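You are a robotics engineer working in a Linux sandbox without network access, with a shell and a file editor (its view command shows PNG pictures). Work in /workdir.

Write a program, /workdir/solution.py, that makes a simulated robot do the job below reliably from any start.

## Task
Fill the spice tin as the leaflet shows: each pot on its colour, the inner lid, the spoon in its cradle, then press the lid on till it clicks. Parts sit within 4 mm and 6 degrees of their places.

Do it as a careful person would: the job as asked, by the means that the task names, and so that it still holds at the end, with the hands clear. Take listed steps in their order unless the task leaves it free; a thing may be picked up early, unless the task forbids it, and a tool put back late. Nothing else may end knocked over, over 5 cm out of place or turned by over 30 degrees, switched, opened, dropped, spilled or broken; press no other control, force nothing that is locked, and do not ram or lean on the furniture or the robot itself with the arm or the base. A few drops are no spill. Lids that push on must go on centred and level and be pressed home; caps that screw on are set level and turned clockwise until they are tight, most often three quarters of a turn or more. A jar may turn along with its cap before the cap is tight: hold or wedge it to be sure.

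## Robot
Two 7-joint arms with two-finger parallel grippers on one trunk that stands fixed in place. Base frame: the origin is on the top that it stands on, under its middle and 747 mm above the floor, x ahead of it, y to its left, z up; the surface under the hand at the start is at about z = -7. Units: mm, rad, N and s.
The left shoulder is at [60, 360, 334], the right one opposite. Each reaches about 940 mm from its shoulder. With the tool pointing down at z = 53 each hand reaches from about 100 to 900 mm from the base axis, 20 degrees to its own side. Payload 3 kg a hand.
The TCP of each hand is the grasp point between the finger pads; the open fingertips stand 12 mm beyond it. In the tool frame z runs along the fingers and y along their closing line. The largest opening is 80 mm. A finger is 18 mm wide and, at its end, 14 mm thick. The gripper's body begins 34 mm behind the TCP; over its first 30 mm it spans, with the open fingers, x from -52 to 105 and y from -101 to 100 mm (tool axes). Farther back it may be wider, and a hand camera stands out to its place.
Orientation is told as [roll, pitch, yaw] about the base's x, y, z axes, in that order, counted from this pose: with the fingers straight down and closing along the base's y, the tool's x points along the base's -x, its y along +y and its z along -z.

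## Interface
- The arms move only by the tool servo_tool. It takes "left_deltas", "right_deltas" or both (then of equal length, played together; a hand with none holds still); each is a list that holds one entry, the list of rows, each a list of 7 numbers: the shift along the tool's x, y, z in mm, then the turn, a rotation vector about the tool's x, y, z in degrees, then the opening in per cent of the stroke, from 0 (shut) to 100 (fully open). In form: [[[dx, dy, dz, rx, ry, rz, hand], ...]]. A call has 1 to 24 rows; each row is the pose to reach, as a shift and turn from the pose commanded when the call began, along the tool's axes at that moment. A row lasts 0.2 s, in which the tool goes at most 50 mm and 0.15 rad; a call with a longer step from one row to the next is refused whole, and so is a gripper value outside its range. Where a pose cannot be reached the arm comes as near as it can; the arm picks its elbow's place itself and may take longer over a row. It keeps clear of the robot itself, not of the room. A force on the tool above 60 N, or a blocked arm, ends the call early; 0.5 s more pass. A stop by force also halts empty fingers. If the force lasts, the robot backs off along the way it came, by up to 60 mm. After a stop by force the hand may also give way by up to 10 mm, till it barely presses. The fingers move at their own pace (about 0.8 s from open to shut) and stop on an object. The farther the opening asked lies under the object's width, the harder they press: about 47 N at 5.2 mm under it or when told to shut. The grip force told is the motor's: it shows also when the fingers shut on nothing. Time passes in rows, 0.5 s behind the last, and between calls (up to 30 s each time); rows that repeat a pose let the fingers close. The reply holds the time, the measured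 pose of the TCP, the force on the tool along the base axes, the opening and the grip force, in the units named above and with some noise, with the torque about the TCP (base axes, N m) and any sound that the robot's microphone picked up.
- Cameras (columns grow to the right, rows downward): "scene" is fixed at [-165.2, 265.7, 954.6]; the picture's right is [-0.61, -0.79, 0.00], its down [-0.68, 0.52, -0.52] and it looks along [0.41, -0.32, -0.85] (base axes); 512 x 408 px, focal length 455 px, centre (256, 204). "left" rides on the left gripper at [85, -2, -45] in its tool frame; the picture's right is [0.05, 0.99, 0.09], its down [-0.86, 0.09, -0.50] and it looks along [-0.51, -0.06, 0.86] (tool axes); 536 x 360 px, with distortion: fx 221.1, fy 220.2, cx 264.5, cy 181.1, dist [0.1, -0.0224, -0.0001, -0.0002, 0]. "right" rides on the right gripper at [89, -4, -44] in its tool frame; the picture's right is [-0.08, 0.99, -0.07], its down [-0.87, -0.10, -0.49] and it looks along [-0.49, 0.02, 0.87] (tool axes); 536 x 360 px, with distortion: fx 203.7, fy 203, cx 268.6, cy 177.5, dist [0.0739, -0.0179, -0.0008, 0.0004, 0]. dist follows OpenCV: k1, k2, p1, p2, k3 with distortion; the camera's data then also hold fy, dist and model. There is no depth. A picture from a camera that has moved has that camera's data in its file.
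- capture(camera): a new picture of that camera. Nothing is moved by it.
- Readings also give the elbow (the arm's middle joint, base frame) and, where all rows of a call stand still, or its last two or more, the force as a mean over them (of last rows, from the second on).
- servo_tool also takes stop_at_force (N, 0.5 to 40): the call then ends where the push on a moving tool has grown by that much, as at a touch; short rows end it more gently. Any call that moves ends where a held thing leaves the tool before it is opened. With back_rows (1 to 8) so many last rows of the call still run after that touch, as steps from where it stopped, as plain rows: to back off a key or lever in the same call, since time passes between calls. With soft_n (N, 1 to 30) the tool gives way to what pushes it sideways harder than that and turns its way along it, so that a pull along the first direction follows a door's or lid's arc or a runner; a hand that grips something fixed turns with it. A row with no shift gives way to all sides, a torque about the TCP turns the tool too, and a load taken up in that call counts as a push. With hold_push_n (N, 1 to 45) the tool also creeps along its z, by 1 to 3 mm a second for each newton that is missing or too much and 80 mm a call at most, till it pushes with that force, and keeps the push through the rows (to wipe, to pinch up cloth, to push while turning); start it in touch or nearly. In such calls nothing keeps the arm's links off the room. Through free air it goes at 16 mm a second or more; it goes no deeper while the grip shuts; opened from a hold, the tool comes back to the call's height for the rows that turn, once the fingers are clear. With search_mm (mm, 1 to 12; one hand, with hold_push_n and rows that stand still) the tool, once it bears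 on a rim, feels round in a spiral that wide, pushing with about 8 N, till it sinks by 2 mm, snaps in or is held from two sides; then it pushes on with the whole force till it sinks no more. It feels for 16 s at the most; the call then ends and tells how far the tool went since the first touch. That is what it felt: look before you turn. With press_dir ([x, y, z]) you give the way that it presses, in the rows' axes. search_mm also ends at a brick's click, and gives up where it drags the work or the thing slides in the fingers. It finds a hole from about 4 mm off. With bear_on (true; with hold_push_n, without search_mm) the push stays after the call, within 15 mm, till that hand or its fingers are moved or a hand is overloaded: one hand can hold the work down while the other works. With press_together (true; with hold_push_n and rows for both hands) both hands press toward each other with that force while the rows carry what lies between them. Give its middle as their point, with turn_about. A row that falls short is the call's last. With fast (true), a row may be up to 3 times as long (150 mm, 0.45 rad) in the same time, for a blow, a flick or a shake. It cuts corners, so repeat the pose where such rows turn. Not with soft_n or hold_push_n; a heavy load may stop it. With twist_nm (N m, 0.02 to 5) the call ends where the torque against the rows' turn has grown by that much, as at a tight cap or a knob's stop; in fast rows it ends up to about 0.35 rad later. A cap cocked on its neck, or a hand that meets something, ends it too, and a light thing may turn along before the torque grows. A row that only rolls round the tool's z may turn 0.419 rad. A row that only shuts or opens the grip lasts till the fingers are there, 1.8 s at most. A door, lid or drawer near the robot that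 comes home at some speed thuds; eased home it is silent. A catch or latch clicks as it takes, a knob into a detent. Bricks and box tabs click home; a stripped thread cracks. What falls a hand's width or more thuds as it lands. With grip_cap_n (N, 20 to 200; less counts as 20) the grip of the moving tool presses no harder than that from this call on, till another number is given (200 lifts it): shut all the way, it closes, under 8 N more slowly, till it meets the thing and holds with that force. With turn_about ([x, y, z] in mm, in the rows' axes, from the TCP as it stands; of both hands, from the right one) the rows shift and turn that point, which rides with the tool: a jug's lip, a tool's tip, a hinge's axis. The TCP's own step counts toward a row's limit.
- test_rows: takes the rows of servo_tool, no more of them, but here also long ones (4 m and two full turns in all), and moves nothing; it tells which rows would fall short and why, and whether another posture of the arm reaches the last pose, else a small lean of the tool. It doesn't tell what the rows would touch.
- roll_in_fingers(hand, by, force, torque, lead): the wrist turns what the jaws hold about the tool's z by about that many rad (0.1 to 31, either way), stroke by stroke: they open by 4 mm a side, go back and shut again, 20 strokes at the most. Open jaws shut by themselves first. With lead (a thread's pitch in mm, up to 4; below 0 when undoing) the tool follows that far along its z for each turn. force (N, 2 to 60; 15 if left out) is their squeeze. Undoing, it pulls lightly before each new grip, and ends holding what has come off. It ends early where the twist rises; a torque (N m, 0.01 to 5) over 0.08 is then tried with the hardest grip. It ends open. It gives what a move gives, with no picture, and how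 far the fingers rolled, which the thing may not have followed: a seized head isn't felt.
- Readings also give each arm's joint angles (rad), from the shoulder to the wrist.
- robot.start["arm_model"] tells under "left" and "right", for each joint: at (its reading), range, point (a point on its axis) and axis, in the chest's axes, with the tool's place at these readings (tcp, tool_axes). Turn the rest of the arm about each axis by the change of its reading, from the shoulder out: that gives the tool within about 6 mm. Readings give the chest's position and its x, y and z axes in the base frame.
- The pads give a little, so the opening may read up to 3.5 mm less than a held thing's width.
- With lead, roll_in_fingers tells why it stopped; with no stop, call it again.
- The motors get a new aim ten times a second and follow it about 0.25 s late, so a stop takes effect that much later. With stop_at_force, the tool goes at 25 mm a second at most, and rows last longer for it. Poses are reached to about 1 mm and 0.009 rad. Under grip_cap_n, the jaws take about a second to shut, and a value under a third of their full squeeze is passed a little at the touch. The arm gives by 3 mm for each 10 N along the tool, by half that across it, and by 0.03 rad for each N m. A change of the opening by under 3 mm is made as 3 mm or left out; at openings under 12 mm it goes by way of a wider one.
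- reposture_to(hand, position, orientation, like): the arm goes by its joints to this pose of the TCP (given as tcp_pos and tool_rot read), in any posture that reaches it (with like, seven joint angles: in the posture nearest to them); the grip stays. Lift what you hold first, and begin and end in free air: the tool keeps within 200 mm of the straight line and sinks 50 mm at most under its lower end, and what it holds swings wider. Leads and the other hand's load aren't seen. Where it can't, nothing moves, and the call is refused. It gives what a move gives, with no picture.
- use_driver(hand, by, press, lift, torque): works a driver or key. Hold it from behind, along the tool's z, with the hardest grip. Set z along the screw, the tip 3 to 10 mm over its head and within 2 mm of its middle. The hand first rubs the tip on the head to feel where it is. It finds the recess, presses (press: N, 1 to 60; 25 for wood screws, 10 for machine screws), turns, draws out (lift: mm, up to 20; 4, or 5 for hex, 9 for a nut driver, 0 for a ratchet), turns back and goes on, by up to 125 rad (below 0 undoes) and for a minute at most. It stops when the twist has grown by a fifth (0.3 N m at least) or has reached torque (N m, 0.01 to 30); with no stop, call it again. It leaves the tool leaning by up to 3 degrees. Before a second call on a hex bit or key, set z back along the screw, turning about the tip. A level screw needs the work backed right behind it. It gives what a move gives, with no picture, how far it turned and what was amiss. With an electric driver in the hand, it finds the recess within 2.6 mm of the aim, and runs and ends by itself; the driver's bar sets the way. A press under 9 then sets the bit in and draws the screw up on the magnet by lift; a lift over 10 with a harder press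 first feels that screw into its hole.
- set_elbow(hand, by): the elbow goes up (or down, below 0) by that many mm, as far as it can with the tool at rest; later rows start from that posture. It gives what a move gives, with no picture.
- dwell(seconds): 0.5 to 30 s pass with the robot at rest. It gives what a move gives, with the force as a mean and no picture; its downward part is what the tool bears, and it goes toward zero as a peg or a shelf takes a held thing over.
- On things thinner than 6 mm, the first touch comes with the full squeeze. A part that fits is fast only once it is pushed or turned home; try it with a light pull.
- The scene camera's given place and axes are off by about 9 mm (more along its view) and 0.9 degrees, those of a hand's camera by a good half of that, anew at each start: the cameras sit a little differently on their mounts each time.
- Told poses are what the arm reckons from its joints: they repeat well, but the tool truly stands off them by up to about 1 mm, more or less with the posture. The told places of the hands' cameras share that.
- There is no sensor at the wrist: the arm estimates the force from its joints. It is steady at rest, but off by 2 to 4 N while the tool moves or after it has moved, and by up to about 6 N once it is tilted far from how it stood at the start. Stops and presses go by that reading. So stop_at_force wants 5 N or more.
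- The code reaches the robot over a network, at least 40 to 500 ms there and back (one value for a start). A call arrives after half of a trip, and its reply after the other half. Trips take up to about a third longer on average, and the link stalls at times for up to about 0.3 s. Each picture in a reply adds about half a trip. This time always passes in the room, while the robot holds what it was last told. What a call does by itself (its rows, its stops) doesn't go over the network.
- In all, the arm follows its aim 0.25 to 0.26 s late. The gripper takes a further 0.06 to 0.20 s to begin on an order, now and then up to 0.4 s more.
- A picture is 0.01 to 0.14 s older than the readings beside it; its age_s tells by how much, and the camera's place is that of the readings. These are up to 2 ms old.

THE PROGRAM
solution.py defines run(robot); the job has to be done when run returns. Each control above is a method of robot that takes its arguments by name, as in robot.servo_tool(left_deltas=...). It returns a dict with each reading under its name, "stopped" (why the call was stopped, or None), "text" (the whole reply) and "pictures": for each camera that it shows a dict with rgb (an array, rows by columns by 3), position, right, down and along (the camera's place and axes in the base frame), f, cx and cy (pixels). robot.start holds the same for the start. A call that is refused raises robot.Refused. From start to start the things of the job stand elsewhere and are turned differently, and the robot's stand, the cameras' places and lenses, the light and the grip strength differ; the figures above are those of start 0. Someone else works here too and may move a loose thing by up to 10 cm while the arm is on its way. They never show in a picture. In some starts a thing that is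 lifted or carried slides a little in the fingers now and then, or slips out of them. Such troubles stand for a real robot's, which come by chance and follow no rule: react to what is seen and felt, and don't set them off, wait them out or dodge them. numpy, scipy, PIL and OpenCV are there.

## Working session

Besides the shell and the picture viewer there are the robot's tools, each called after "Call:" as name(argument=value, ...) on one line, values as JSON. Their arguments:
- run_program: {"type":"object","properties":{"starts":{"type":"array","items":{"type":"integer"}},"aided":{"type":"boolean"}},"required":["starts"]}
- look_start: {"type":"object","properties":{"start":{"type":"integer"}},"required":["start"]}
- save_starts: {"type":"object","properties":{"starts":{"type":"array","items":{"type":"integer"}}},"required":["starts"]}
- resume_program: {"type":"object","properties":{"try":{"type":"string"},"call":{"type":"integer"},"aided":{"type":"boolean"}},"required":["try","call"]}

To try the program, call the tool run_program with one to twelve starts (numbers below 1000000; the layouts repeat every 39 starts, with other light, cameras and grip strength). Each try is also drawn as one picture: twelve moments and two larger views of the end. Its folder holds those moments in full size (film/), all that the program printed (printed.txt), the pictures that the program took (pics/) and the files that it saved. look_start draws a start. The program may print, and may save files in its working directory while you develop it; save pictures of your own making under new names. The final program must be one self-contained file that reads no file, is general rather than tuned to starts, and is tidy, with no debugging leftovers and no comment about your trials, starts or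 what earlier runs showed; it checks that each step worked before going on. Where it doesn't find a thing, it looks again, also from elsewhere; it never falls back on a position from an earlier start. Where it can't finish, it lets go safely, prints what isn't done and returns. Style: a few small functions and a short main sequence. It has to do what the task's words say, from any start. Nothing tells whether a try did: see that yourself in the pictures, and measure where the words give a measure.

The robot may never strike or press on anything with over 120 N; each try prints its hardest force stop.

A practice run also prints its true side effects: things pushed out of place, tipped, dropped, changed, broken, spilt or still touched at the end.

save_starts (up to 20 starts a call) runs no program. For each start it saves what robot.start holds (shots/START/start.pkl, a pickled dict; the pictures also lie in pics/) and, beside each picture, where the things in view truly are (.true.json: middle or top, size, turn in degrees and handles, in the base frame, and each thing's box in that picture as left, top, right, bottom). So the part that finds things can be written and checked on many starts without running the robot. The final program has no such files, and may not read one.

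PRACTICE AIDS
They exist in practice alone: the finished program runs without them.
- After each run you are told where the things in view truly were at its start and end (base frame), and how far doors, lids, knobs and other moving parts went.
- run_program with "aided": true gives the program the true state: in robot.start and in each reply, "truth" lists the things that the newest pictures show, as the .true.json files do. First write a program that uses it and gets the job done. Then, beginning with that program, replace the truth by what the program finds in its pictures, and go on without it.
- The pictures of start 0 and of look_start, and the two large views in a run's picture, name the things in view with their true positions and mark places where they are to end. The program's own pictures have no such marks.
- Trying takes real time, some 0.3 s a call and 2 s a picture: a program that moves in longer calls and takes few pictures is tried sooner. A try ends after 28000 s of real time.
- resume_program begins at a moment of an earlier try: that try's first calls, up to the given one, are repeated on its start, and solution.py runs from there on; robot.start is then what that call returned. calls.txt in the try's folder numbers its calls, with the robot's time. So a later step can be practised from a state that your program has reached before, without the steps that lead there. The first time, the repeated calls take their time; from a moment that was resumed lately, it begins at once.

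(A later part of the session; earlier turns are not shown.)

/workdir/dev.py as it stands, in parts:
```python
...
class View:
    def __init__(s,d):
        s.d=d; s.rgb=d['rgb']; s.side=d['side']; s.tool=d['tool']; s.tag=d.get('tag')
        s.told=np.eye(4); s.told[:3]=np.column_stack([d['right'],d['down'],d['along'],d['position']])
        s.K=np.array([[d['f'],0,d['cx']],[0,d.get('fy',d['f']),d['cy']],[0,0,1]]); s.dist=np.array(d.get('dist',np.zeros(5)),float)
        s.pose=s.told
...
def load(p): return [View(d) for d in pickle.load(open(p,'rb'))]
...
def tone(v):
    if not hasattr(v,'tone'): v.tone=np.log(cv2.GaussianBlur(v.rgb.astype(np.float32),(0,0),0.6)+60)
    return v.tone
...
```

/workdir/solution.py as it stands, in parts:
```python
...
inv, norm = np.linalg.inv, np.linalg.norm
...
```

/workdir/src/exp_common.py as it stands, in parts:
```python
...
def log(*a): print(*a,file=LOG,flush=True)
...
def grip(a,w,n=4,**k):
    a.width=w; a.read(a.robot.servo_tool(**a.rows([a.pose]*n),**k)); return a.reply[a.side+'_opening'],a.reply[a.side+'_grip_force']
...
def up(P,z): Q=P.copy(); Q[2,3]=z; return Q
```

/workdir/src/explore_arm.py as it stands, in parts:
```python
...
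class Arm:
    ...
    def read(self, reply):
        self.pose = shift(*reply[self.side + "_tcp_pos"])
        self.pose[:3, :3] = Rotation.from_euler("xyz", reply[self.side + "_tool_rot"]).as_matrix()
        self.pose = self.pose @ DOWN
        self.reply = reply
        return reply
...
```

View /workdir/tmp/a.png

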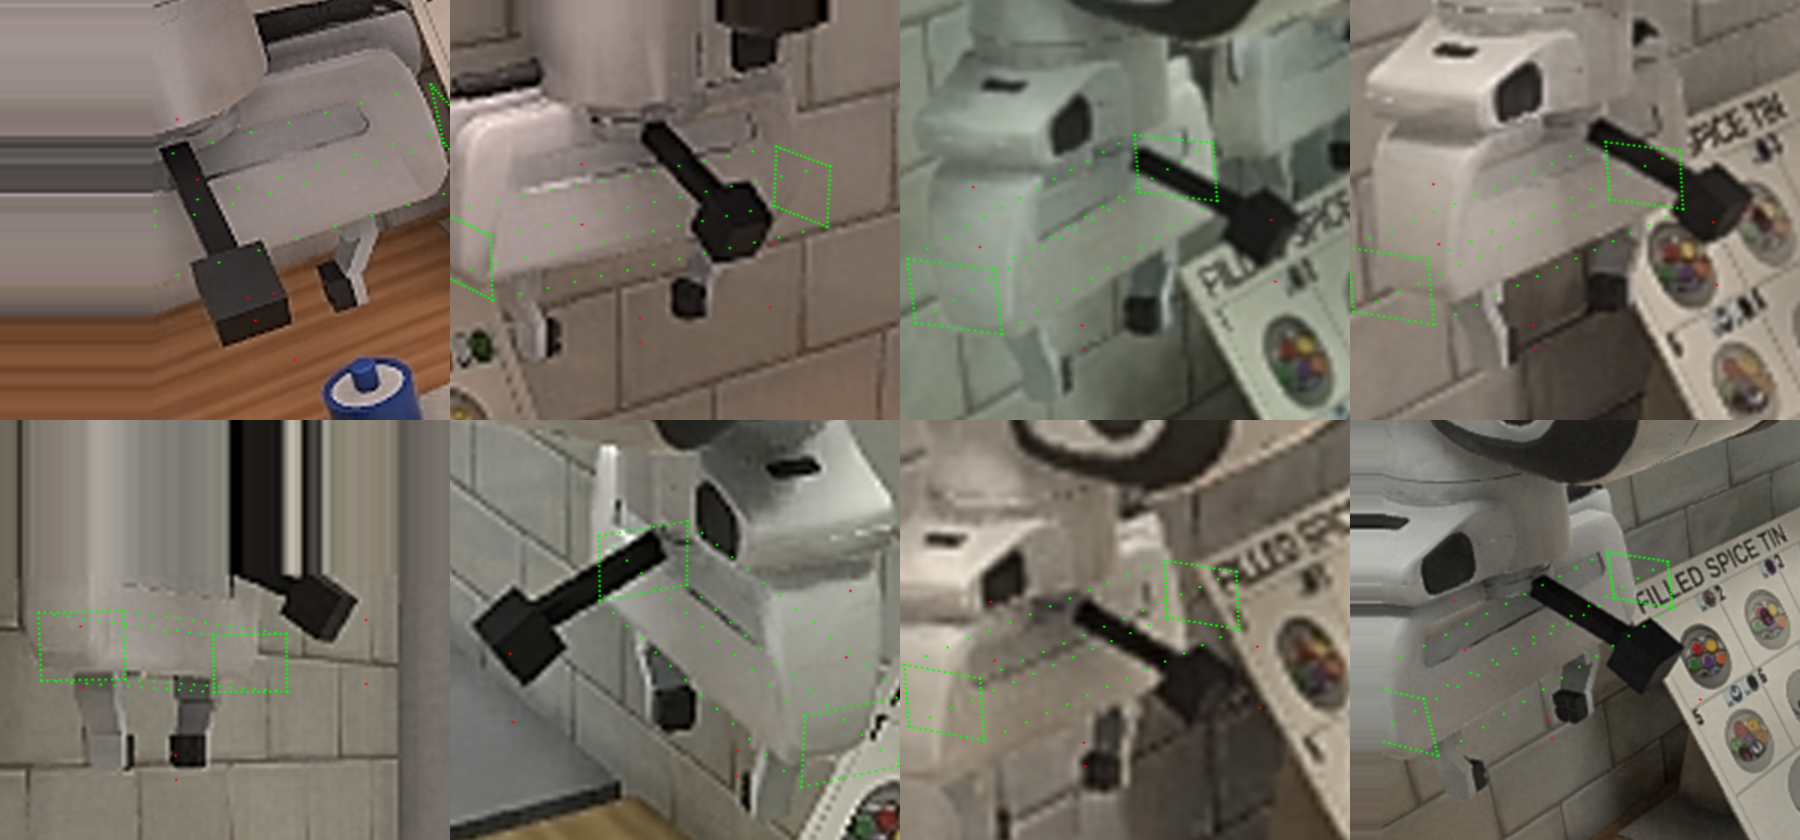

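```bash
cd /workdir && cat > src/a_head.py <<'E'
"""Fill the spice tin: seven pots, the inner lid, the spoon, then press the lid on.

Lengths are in mm. A pose is a 4 x 4 matrix in the base frame; a thing's own frame lies
in the middle of its foot, with z up. Things are found by matching their outlines to the
pictures of the hand cameras.
"""
import itertools
from collections import namedtuple

import cv2
import numpy as np
from numpy.lib.stride_tricks import sliding_window_view
from numpy.linalg import inv, norm
from scipy.optimize import linear_sum_assignment
from scipy.spatial.transform import Rotation


# ---------------------------------------------------------------- poses

def shift(x=0.0, y=0.0, z=0.0):
    pose = np.eye(4)
    pose[:3, 3] = x, y, z
    return pose


def turn(x=0.0, y=0.0, z=0.0):
    pose = np.eye(4)
    pose[:3, :3] = cv2.Rodrigues(np.array([x, y, z], float))[0]
    return pose


def grow(factor):
    return np.diag([factor, factor, factor, 1.0])


def apply(pose, points):
    return points @ pose[:3, :3].T + pose[:3, 3]


def raised(pose, height):
    """The pose, lifted to at least that height."""
    return shift(z=max(0.0, height - pose[2, 3])) @ pose


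def heading(pose):
    """The turn about the vertical of a roughly upright frame."""
    return np.arctan2(pose[1, 0] - pose[0, 1], pose[0, 0] + pose[1, 1])


def wrap(angle):
    return (angle + np.pi) % (2 * np.pi) - np.pi


def around(count):
    return np.arange(count) * 2 * np.pi / count


def unit(vectors):
    return vectors / (norm(vectors, axis=-1, keepdims=True) + 1e-9)


def lattice(*axes):
    return np.array(list(itertools.product(*axes)), float)


DOWN = turn(y=np.pi)
E
cat > src/b_parts.py <<'E'


# ---------------------------------------------------------------- the parts

def loop(half_x, half_y=None, x=0.0, y=0.0, corner=None):
    """Evenly spaced points, anticlockwise, on a circle, an oval or a rounded box."""
    half = np.array([half_x, half_y or half_x], float)
    bend = half if corner is None else corner
    angle = (np.arange(73) + 0.5) * np.pi / 36
    rays = np.c_[np.cos(angle), np.sin(angle)]
    points = (x, y) + np.sign(rays) * (half - bend) + rays * bend
    run = np.r_[0, np.cumsum(norm(np.diff(points, axis=0), axis=1))]
    stops = np.linspace(0, run[-1], int(16 + run[-1] / 7), endpoint=False)
    return np.column_stack([np.interp(stops, run, column) for column in points.T])


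def at_height(plan, z):
    return np.c_[plan, np.full(len(plan), z)]


def disc(radius, bottom, top):
    return 0, 0, 0, radius, bottom, top


# Sizes are those of a set with a 200 mm tin; the true scale is measured on the tin.
# walls: (loop, bottom, top); tubes: (x, y, inner radius, outer radius, bottom, top);
# skin: points that show the colour; hold: (x, lowest fingertip height, width) of the grip.
Shape = namedtuple("Shape", "walls tubes skin hold is_round")

WELLS = np.r_[[(0.0, 0.0)], 63.4 * np.c_[np.cos(around(6)), np.sin(around(6))]]
FLOOR, WELL_TOP, LEDGE, LID_SEAT, RIM = 4.0, 14.0, 60.0, 64.0, 74.0
CRADLE = shift(0, -48, 6)

TIN = Shape(
    walls=[(loop(99.8), RIM, RIM), (loop(96.5), RIM, RIM), (loop(93), LEDGE, LEDGE)]
    + [(loop(21.5, x=x, y=y), 4.4, 4.4) for x, y in WELLS],
    tubes=[(0, 0, 96.5, 100, 0, RIM), (0, 0, 93, 100, 0, LEDGE)]
    + [(x, y, 29, 31.7, 0, WELL_TOP) for x, y in WELLS],
    skin=at_height(loop(12), 4.4), hold=None, is_round=False)
POT = Shape(
    walls=[(loop(27.3), 1.0, 36.1), (loop(27.4), 36.1, 36.1), (loop(22.3), 36.3, 36.3),
           (loop(7.8), 34.3, 52.2)],
    tubes=[disc(27.3, 0, 34), (0, 0, 22.3, 27.3, 0, 36), disc(7.8, 34, 52.7)],
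    skin=np.vstack([at_height(loop(r), z) for r, z in ((27.5, 7), (27.5, 30), (25, 36), (8, 46))]),
    hold=(0, 37.5, 15.5), is_round=True)
INNER_LID = Shape(
    walls=[(loop(95.6), 2.2, 2.2), (loop(9), 3, 17.5), (loop(50, 17, y=-48, corner=11), 3, 9.5)],
    tubes=[disc(95.6, 0, 2.5), disc(9, 3, 18.3)]
    + [(x, -48, 0, 15, 3, 6) for x in (-33, -11, 11, 33)],
    skin=np.vstack([at_height(loop(5), 18.3), at_height(loop(40, 9, y=-48), 6)]),
    hold=(0, 4.5, 18), is_round=False)
SPOON = Shape(
    walls=[(loop(17, 12, x=-27), 8, 8), (loop(27.3, 5.5, x=16.7, corner=4), 1, 7.3)],
    tubes=[(-27, 0, 0, 11, 0, 8)] + [(x, 0, 0, 4.5, 0, 8) for x in range(-11, 40, 10)],
    skin=np.vstack([at_height(loop(12, 7, x=-27), 8), at_height(loop(22, 2, x=17), 8)]),
    hold=(0, 1.5, 11), is_round=False)
LID = Shape(
    walls=[(loop(103.8), 22, 22), (loop(104.4), 0, 21.2), (loop(15), 22.5, 42.5)],
    tubes=[disc(104.4, 0, 21.5), disc(15, 22, 44)],
    skin=np.vstack([at_height(loop(9), 44), at_height(loop(15.2), 34)]),
    hold=(0, 24.5, 30), is_round=True)

# Colours as red, green and blue shares of the white board's.
POT_COLOURS = {  # in the leaflet's order
    "purple": (0.45, 0.20, 0.60), "red": (0.80, 0.18, 0.15), "yellow": (0.95, 0.75, 0.12),
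    "orange": (0.95, 0.45, 0.10), "green": (0.25, 0.55, 0.20), "blue": (0.15, 0.32, 0.70),
    "black": (0.17, 0.17, 0.17)}
BRASS, WALNUT = (0.75, 0.58, 0.25), (0.40, 0.24, 0.15)


class Thing:
    def __init__(self, name, shape, colour, scale=1.0, pose=None):
        self.name, self.shape, self.colour = name, shape, colour
        self.scale, self.pose = scale, pose
        self.radius = scale * max(np.hypot(x, y) + r for x, y, _, r, _, _ in shape.tubes)
        self.height = scale * max(tube[5] for tube in shape.tubes)

    def at(self, pose):
        return Thing(self.name, self.shape, self.colour, self.scale, pose)

    @property
    def frame(self):
        return self.pose @ grow(self.scale)

    def hides(self, points, eye):
        """Which of the points lie behind this thing, seen from the eye."""
        points, eye = apply(inv(self.frame), points), apply(inv(self.frame), eye)
        x, y, inner, outer, bottom, top = np.array(self.shape.tubes).T[..., None]
        dx, dy, dz = (eye - points).T + 1e-9
        px, py = points[:, 0] - x, points[:, 1] - y
        ends = (np.array([bottom + 0.6, top - 0.6]) - points[:, 2]) / dz
        enter, leave = np.clip(np.sort(ends, axis=0), 0, 1)
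        nearest = np.clip(-(px * dx + py * dy) / (dx * dx + dy * dy), enter, leave)
        first, middle, last = (np.hypot(px + t * dx, py + t * dy) for t in (enter, nearest, leave))
        crossed = (middle < outer - 0.6) & (np.maximum(first, last) > inner + 0.6)
        return (crossed & (leave > enter)).any(axis=0)

    def distance(self, points):
        """How far the points are from this thing (below zero inside it)."""
        px, py, pz = np.moveaxis(apply(inv(self.frame), points), -1, 0)
        least = np.inf
        for x, y, inner, outer, bottom, top in self.shape.tubes:
            radius = np.sqrt((px - x) ** 2 + (py - y) ** 2)
            across = np.maximum(radius - outer, inner - radius)
            least = np.minimum(least, np.maximum(across, np.maximum(pz - top, bottom - pz)))
        return least * self.scale

    def offset(self, pose):
        """How far this thing is from that pose, in mm and in degrees."""
        step = inv(pose) @ self.pose
        cosine = step[2, 2] if self.shape.is_round else (np.trace(step[:3, :3]) - 1) / 2
        middle = np.array([0, 0, self.height / 2])
        return norm(apply(step, middle) - middle), np.degrees(np.arccos(np.clip(cosine, -1, 1)))


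def silhouette(shape, eye):
    """Points on the outline of a shape as the eye sees it, and the outline's directions."""
    points, tangents = [], []
    for plan, bottom, top in shape.walls:
        along = at_height(unit(np.roll(plan, -1, axis=0) - np.roll(plan, 1, axis=0)), 0)
        facing = along[:, 1] * (eye[0] - plan[:, 0]) > along[:, 0] * (eye[1] - plan[:, 1])
        for z, shown in ((top, facing != (eye[2] > top)), (bottom, facing != (eye[2] < bottom))):
            points.append(at_height(plan[shown], z))
            tangents.append(along[shown])
        flanks = plan[facing != np.roll(facing, 1)]
        for z in np.arange(bottom + 2, top - 1, 3.0):
            points.append(at_height(flanks, z))
            tangents.append(at_height(0 * flanks, 1))
    return np.vstack(points), np.vstack(tangents)
E
cat > src/c_see.py <<'E'


# ---------------------------------------------------------------- seeing

TILE, CELL = 120, 3
FINGER_BOXES = [lattice((-10, 10), (-1, 15.5), (-7, 12.5)), lattice((-12, 12), (6, 28), (-36, -5))]


def sample(image, pixels):
    """The image at a two-dimensional array of pixel positions."""
    return cv2.remap(image, pixels.astype(np.float32), None, cv2.INTER_LINEAR,
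                     borderMode=cv2.BORDER_REPLICATE)


class View:
    """One picture of a hand camera. Its methods take points in the camera's frame."""

    def __init__(self, arm, picture):
        self.arm, self.tool, self.opening = arm, arm.pose, arm.opening
        told = np.eye(4)
        told[:3] = np.column_stack([picture[key] for key in ("right", "down", "along", "position")])
        self.mount = inv(self.tool) @ told
        self.focal = np.array([picture["f"], picture.get("fy", picture["f"])])
        self.centre = np.array([picture["cx"], picture["cy"]])
        self.distortion = picture.get("dist", np.zeros(5))
        self.rgb = cv2.GaussianBlur(picture["rgb"].astype(np.float32), (0, 0), 0.6)
        self.tone = np.log(self.rgb + 0.4 * self.rgb.mean())

    @property
    def pose(self):
        return self.tool @ self.arm.camera_fix @ self.mount

    def pixels(self, points):
        depth = np.maximum(points[..., 2], 0.45 * norm(points, axis=-1))
        x, y = points[..., 0] / depth, points[..., 1] / depth
        k1, k2, p1, p2, k3 = self.distortion
        square = x * x + y * y
        gain = 1 + square * (k1 + square * (k2 + square * k3)) + 2 * (p1 * y + p2 * x)
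        return np.stack([x * gain + p2 * square, y * gain + p1 * square], -1) * self.focal + self.centre

    def shows(self, points, past_fingers=True):
        """Which of the points fall in the picture, and not on the fingers."""
        mask = np.zeros(self.rgb.shape[:2], np.uint8)
        mask[4:-4, 4:-4] = 1
        from_tool = inv(self.pose) @ self.tool
        for box, side in itertools.product(FINGER_BOXES if past_fingers else [], (-1, 1)):
            corners = apply(from_tool, (box + (0, self.opening / 2, 0)) * (1, side, 1))
            cv2.fillConvexPoly(mask, cv2.convexHull(self.pixels(corners).astype(np.int32)), 0)
        pixels = np.clip(self.pixels(points), 0, np.array(mask.shape[::-1]) - 1).astype(int)
        return (mask[pixels[..., 1], pixels[..., 0]] > 0) & (unit(points)[..., 2] > 0.5)

    def edges(self, points, tangents, reach):
        """For each outline point: its normal, the pixels along that to an edge, and a weight."""
        pixels = self.pixels(points)
        along = unit(self.pixels(points + 0.1 * tangents) - pixels)
        normals = along[:, ::-1] * (-1, 1)
        steps = np.arange(-np.ceil(reach) - 1, np.ceil(reach) + 1.1, 0.5)
        lines = pixels[:, None] + normals[:, None] * steps[:, None]
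        before, after = (sample(self.tone, lines + side * along[:, None]) for side in (-0.7, 0.7))
        slope = norm((before + after)[:, 2:] - (before + after)[:, :-2], axis=2) / 2
        askew = norm(after - before, axis=2)[:, 2:-2] / 1.4
        left, middle, right, steps = slope[:, :-2], slope[:, 1:-1], slope[:, 2:], steps[2:-2]
        strength = np.maximum(middle - 1.5 * askew, 0) * (middle >= np.maximum(left, right))
        best = np.argmax(np.sqrt(strength) * np.exp(-(steps / reach) ** 2), axis=1)
        chosen = np.arange(len(points)), best
        fine = (right - left)[chosen] / np.maximum((2 * middle - left - right)[chosen], 1e-6)
        return normals, steps[best] + np.clip(fine, -1, 1) / 4, np.minimum(strength[chosen] / 0.07, 1)

    def edge_map(self, xs, ys, z):
        """Edge directions (as doubled angles) on a level grid, and where the grid is seen."""
        points = apply(inv(self.pose), np.dstack([*np.meshgrid(xs, ys), np.full((len(ys), len(xs)), z)]))
        blur = 0.35 * CELL * self.focal[0] / (self.pose[2, 3] - z)
        plan = sample(cv2.GaussianBlur(self.tone, (0, 0), blur), self.pixels(points))
        slope = cv2.Sobel(plan, -1, 0, 1) - 1j * cv2.Sobel(plan, -1, 1, 0)
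        doubled = (slope * slope).sum(axis=2) / 64
        seen = self.shows(points)
        return seen * doubled / (np.abs(doubled) + 0.07 ** 2), seen.astype(np.float32)


def visible(view, points, covers):
    """Which of the points (base frame) the view shows, with those things in the way."""
    shown = view.shows(apply(inv(view.pose), points))
    for thing in covers:
        shown &= ~thing.hides(points, view.pose[:3, 3])
    return shown


def align(views, outline, placing, spread, reaches=(5, 3.5, 2.5, 1.5, 1)):
    """Fit parameters, expected within +-spread, so that an outline lies on the pictures' edges.

    placing(parameters, view) maps the model into the camera's frame, and outline(view, that map)
    gives its visible points and tangents. Returns the parameters and the share that fits.
    """
    count = len(spread)
    x = np.zeros(count)
    for reach in reaches:
        table = [np.zeros((0, count + 3))]
        for view in views:
            placed = placing(x * spread, view)
            points, tangents = outline(view, placed)
            if len(points) < 8:
                continue
            seen = apply(placed, points)
            span = max(1.5, reach * view.focal[0] / np.median(seen[:, 2]))
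            normals, offsets, weights = view.edges(seen, tangents @ placed[:3, :3].T, span)
            nudged = [apply(placing((x + d) * spread, view), points) for d in 1e-3 * np.eye(count)]
            slopes = 1e3 * ((view.pixels(np.array(nudged)) - view.pixels(seen)) * normals).sum(axis=2)
            table.append(np.c_[slopes.T, offsets, weights, np.full(len(points), span / 3)])
        table = np.vstack(table)
        slopes, (offsets, weights, slack) = table[:, :count], table[:, count:].T
        step = np.zeros(count)
        for _ in range(5):
            weighted = slopes.T * weights / (1 + ((offsets - slopes @ step) / slack) ** 2)
            step = np.linalg.solve(weighted @ slopes + np.eye(count), weighted @ offsets - x)
        x += step
    fits = np.abs(offsets - slopes @ step) < 1.5 * slack
    return x * spread, (weights * fits).sum() / (len(fits) + 10)


def fit(thing, views, covers=(), spread=(5, 5, 5, 0.1, 0.1, 0.1)):
    """The thing as it fits the views best near its pose, and the share of its outline that fits."""
    pivot = thing.pose @ shift(z=0.7 * thing.height)
    back = inv(pivot) @ thing.pose

    def posed(x):
        return pivot @ shift(*x[:3]) @ turn(*x[3:]) @ back

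    def outline(view, placed):
        points, tangents = silhouette(thing.shape, inv(placed)[:3, 3])
        itself = thing.at(view.pose @ placed @ grow(1 / thing.scale))
        shown = visible(view, apply(itself.frame, points), [itself, *covers])
        return points[shown], tangents[shown]

    views = [view for view in views if norm(view.pose[:3, 3] - pivot[:3, 3]) < 620]
    covers = [other for other in covers if other.distance(pivot[:3, 3]) < thing.radius + 120]
    spread = np.multiply(spread, [1, 1, 1, 1, 1, not thing.shape.is_round])
    x, score = align(views, outline, lambda x, view: inv(view.pose) @ posed(x) @ grow(thing.scale), spread)
    return thing.at(posed(x)), score


def hunt(guesses, views, area, count):
    """Slide the guesses (things at the origin) over the area; the likeliest placings of them."""
    (left, near), (right, far) = area
    border, size = 180, TILE // CELL
    xs = np.arange(left - border, right + TILE + border, CELL)
    ys = np.arange(near - border, far + TILE + border, CELL)
    level = np.median([(g.pose @ shift(z=0.6 * g.height))[2, 3] for g in guesses])
    maps = [[sliding_window_view(m, (size, size)) for m in view.edge_map(xs, ys, level)] for view in views]
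    peaks = []
    for x, y in lattice(np.arange(left, right, TILE), np.arange(near, far, TILE)) + TILE / 2:
        sights = np.array([apply(inv(view.pose), np.array([x, y, level])) for view in views])
        nearest = [k for k in np.argsort(norm(sights, axis=1)) if unit(sights[k])[2] > 0.6][:4]
        for guess in guesses if nearest else []:
            frame = shift(x, y) @ guess.frame
            votes, voters = np.zeros((size, size)), 0.5
            for k in nearest:
                eye = views[k].pose[:3, 3]
                points, tangents = silhouette(guess.shape, apply(inv(frame), eye))
                rays = apply(frame, np.array([points[::2], points[::2] + 0.1 * tangents[::2]])) - eye
                spots, ahead = eye[:2] + rays[..., :2] * (level - eye[2]) / rays[..., 2:]
                cells = np.round((spots - (xs[0], ys[0])) / CELL).astype(int) - size // 2
                column, row = np.clip(cells, 0, (len(xs) - size, len(ys) - size)).T
                doubled = ((unit(ahead - spots) @ (1, -1j)) ** 2).astype(np.complex64)
                votes += np.tensordot(doubled, maps[k][0][row, column], 1).real / len(row)
                voters += maps[k][1][row[::4], column[::4]].mean(axis=0)
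            votes = cv2.GaussianBlur(votes / voters, (0, 0), 0.6)
            for row, column in np.argwhere((votes == cv2.dilate(votes, np.ones((13, 13)))) & (votes > 0.1)):
                spot = (x, y) + CELL * (np.array([column, row]) - size // 2)
                peaks.append((votes[row, column], spot, guess))
    chosen = []
    for _, spot, guess in sorted(peaks, key=lambda peak: -peak[0]):
        if len(chosen) < count and sum(norm(spot - other) < 30 for other, _ in chosen) < 3:
            chosen.append((spot, guess))
    return [guess.at(shift(*spot) @ guess.pose) for spot, guess in chosen]


def colours_at(points, views, covers):
    """The colours that the views show at the points, as shares of white."""
    found = [np.zeros((0, 3))]
    for view in views:
        colours = sample(view.rgb, view.pixels(apply(inv(view.pose), points))[None])[0]
        found.append(colours[visible(view, points, covers)] / view.arm.white)
    return np.vstack(found)


def colour_gap(colours, wanted):
    """How unlike the wanted colour the samples are; glare and labels on a part of them don't count."""
    def traits(rgb):
        total = np.sum(rgb, axis=-1, keepdims=True)
        return np.concatenate([(rgb - total / 3) / (total + 0.15), 0.1 * np.log(total + 0.15)], axis=-1)

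    if len(colours) < 5:
        return 1.0
    return np.quantile(norm(traits(colours) - traits(np.array(wanted)), axis=1), 0.35)


def pad_edges():
    """The dark pads' edges on the open fingers (tool frame): points, tangents and outward normals."""
    edges = [((8.5, 49.5, -3), (8.5, 49.5, 7), (0, 1, 0)), ((8.5, 41.5, 10), (8.5, 47.5, 10), (0, 0, 1)),
             ((-6, 48.7, -5.2), (7, 48.7, -5.2), (0, 1, 0))]
    rows = [np.array([point, unit(np.subtract(end, start)), outward]) * (1, side, 1)
            for start, end, outward in edges for point in np.linspace(start, end, 10) for side in (-1, 1)]
    return np.swapaxes(rows, 0, 1)


def centre_camera(arm, views):
    """Correct the place of a hand's camera by where it sees that hand's open fingers."""
    points, tangents, outward = pad_edges()
    from_tool = inv(views[0].pose) @ views[0].tool
    shade = np.median([view.tone.mean(axis=2) for view in views], axis=0)
    tries = lattice(range(-12, 13), range(-12, 13), range(-20, 21, 2)) @ from_tool[:3, :3]
    outside, inside = (sample(shade, views[0].pixels(apply(from_tool, tries[:, None] + points + side * outward)))
                       for side in (1.0, -1.0))
    rough = tries[np.argmax(np.clip(outside - inside, -0.5, 0.5).sum(axis=1))]

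    def outline(view, placed):
        shown = view.shows(apply(placed, points), past_fingers=False)
        return points[shown], tangents[shown]

    fine, _ = align(views, outline, lambda x, view: inv(view.pose) @ view.tool @ shift(*rough + x),
                    np.full(3, 3.0), reaches=(2, 1.5, 1, 1))
    arm.camera_fix = shift(*-rough - fine) @ arm.camera_fix
E
cat > dv.py <<'E'
"""offline helpers built on the real source"""
import pickle,time,glob,json,sys,os
for f in ('a_head','b_parts','c_see'): exec(compile(open(f'/workdir/src/{f}.py').read(),f,'exec'))
np.set_printoptions(precision=2,suppress=True,linewidth=200)
class FakeArm:
    def __init__(s,side): s.side=side; s.camera_fix=np.eye(4); s.white=np.full(3,170.)
def loadshots(p):
    arms={s:FakeArm(s) for s in ('left','right')}; V=[]; T={}
    for d in pickle.load(open(p,'rb')):
        a=arms[d['side']]; a.pose=d['tool']; a.opening=d['opening']; v=View(a,d); v.tag=d['tag']; v.truth={t['name']:t for t in d['truth'] or []}; V.append(v); T.update(v.truth)
    return arms,V,T
def draw(v,things,k=2,covers=()):
    img=cv2.resize(np.uint8(v.rgb[...,::-1]),None,fx=k,fy=k,interpolation=cv2.INTER_CUBIC)
    for t in things:
        P=apply(t.frame,silhouette(t.shape,apply(inv(t.frame),v.pose[:3,3]))[0]); P=P[visible(v,P,[t,*covers])]
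        for u in (v.pixels(apply(inv(v.pose),P))+.5)*k-.5: cv2.circle(img,(int(u[0]*16),int(u[1]*16)),12,(0,255,0),-1,cv2.LINE_AA,4)
    return img
def desc(t): return '%s c%s foot%.1f yaw%.1f tilt%.1f'%(t.name[:8],apply(t.pose,np.array([0,0,t.height/2])).round(1),t.pose[2,3],np.degrees(heading(t.pose)),np.degrees(np.arccos(min(1,t.pose[2,2]))))
E
python3 - <<'E'
from dv import *
for p in sorted(glob.glob('runs/006_*/shots.pkl')):
    arms,V,T=loadshots(p); t0=time.time()
    S=[v for v in V if v.tag=='survey']; S=[v for i,v in enumerate(S) if i%8 in (1,4,5,6)]
    for a in arms.values(): centre_camera(a,[v for v in S if v.arm is a]); print(a.camera_fix[:3,3],time.time()-t0)
    area=((100,-720),(560,900))
    G=[Thing('tin',TIN,None,s,shift(z=6)@turn(z=y)) for s in (.92,.97,1.02,1.07) for y in around(36)[:6]]
    for c in hunt(G,S,area,5): r,sc=fit(c,S); print(desc(r),c.scale,round(sc,2),time.time()-t0)
    s=T['steel spice tin']['size'][0]/200; z=T['steel spice tin']['foot_top_z'][0]
    for name,shape,poses,n in (('pot',POT,[shift(z=z),shift(z=z-12)],30),('inner',INNER_LID,[shift(z=z)@turn(z=y) for y in around(36)],5),('spoon',SPOON,[shift(z=z+4)@turn(z=y) for y in around(36)],5),('lid',LID,[shift(z=z),shift(z=z-8)],5)):
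        R=[fit(c,S) for c in hunt([Thing(name,shape,None,s,P) for P in poses],S,area,n)]
        print(name,round(time.time()-t0),' '.join('(%d,%d,%d):%.2f'%(*r.pose[:3,3],sc) for r,sc in R))
E
```

```text
[-2.66  2.17  6.67] 0.18730378150939941
[-3.26 -6.37 -4.29] 0.31885194778442383
tin c[330.6 -82.2  44.8] foot5.3 yaw32.0 tilt1.6 1.07 0.5 6.764204502105713
tin c[328.1 -77.8  45.9] foot8.1 yaw31.0 tilt0.1 1.02 0.26 6.855290412902832
tin c[337.5 -79.2  44.2] foot4.6 yaw29.5 tilt1.7 1.07 0.28 6.940561532974243
tin c[ 331.3 -152.2   45.3] foot5.7 yaw31.3 tilt2.4 1.07 0.21 7.0333874225616455
tin c[ 329.5 -150.6   41.5] foot3.8 yaw29.5 tilt1.0 1.02 0.14 7.1219704151153564
pot 9 (492,21,2):0.45 (497,20,-4):0.37 (368,316,-6):0.40 (466,186,3):0.35 (263,60,6):0.39 (206,202,5):0.30 (473,188,-2):0.36 (260,63,-4):0.39 (339,228,4):0.37 (368,312,-1):0.39 (344,229,-2):0.35 (203,205,-1):0.38 (367,125,4):0.31 (375,128,-2):0.34 (337,224,-3):0.30 (392,-118,-9):0.31 (337,-152,-10):0.23 (333,-152,-10):0.27 (329,-16,-11):0.29 (394,-38,-8):0.23 (371,122,4):0.24 (392,-120,-8):0.24 (331,-75,-9):0.30 (270,-42,-7):0.33 (275,-125,-8):0.24 (273,-113,-12):0.29 (334,-10,1):0.28 (464,184,3):0.22 (388,-110,1):0.26 (335,-76,-10):0.23
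inner 14 (420,-304,4):0.71 (421,-304,4):0.71 (420,-304,4):0.57 (340,-78,4):0.24 (338,-80,4):0.26
spoon 17 (260,-283,11):0.67 (259,-284,8):0.57 (260,-283,11):0.64 (502,851,6):0.48 (499,849,9):0.56
lid 17 (267,-534,-1):0.71 (267,-534,-1):0.71 (331,-89,8):0.32 (329,-76,-5):0.27 (339,-93,-4):0.26
[-1.5   5.27  1.02] 0.1372847557067871
[ 0.73 -0.57 -6.39] 0.2727336883544922
tin c[298.  -92.5  47. ] foot9.3 yaw29.6 tilt0.6 1.02 0.55 6.553171873092651
tin c[294.3 -90.   43.2] foot3.6 yaw29.9 tilt2.2 1.07 0.37 6.638181447982788
tin c[296.3 -91.4  42.5] foot6.6 yaw29.9 tilt1.5 0.97 0.28 6.724036931991577
tin c[ 297.3 -157.8   46.6] foot8.9 yaw29.7 tilt1.1 1.02 0.25 6.813982248306274
tin c[ 295.9 -159.6   45.9] foot6.3 yaw29.6 tilt1.5 1.07 0.18 6.903233766555786
pot 9 (453,106,7):0.73 (412,191,8):0.69 (455,110,0):0.51 (331,66,8):0.57 (449,296,-3):0.74 (412,194,4):0.49 (366,294,-3):0.73 (167,114,6):0.56 (328,71,1):0.44 (449,297,-2):0.71 (456,110,-1):0.44 (203,226,6):0.63 (204,225,7):0.68 (166,115,5):0.52 (163,118,0):0.39 (366,294,-3):0.73 (352,-127,-4):0.42 (351,-121,-4):0.31 (302,-156,-3):0.28 (297,-93,-6):0.40 (356,-61,-6):0.34 (354,-118,9):0.27 (243,-124,-4):0.36 (302,-152,3):0.28 (454,304,-1):0.23 (244,-63,-5):0.33 (300,-32,-4):0.30 (331,67,-6):0.16 (547,-2,11):0.23 (552,-3,0):0.18
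inner 14 (400,-290,7):0.60 (400,-290,7):0.59 (400,-290,8):0.53 (295,-84,6):0.25 (301,-88,8):0.24
spoon 17 (214,-290,14):0.61 (214,-290,14):0.56 (218,-290,11):0.39 (384,-253,11):0.32 (384,-235,9):0.29
lid 17 (238,-582,0):0.58 (302,-93,-3):0.27 (238,-582,0):0.59 (306,-87,7):0.23 (289,-120,7):0.20
[-3.71 -1.72 11.8 ] 0.1321244239807129
[-2.92  1.63  9.38] 0.26215028762817383
tin c[328.8 -82.   44.6] foot5.0 yaw32.1 tilt1.4 1.07 0.44 7.323770523071289
tin c[326.1 -81.5  46.2] foot8.4 yaw30.3 tilt1.2 1.02 0.28 7.419281005859375
tin c[337.  -81.7  44.6] foot5.0 yaw28.9 tilt1.4 1.07 0.26 7.515570163726807
tin c[ 327.1 -153.1   46. ] foot6.5 yaw29.8 tilt0.7 1.07 0.14 7.611027479171753
tin c[ 390.6 -110.3   48.8] foot9.3 yaw31.7 tilt1.6 1.07 0.17 7.704450845718384
pot 10 (490,20,5):0.50 (370,311,-5):0.65 (467,185,7):0.55 (492,23,0):0.46 (341,223,6):0.57 (265,58,8):0.52 (370,311,-4):0.66 (472,192,-2):0.31 (340,224,-1):0.38 (202,199,4):0.62 (262,61,0):0.43 (200,200,-3):0.31 (370,125,6):0.54 (340,224,-1):0.37 (373,131,-4):0.31 (336,-151,-8):0.26 (390,-113,-9):0.25 (332,-80,-8):0.30 (339,-148,-7):0.24 (331,-15,-9):0.37 (271,-43,-5):0.36 (274,-116,-9):0.28 (391,-52,-9):0.25 (388,-117,-7):0.24 (373,120,2):0.25 (272,-121,-8):0.26 (333,-78,-10):0.24 (465,186,4):0.21 (221,203,6):0.14 (338,-146,2):0.22
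inner 14 (420,-302,4):0.58 (420,-302,4):0.60 (420,-302,4):0.49 (340,-78,4):0.20 (334,-82,5):0.24
spoon 16 (256,-285,4):0.55 (261,-284,4):0.36 (253,-281,9):0.29 (499,843,8):0.51 (446,-247,5):0.29
lid 17 (268,-534,-1):0.64 (268,-534,0):0.73 (331,-75,-6):0.20 (330,-90,8):0.32 (339,-78,-4):0.24
```

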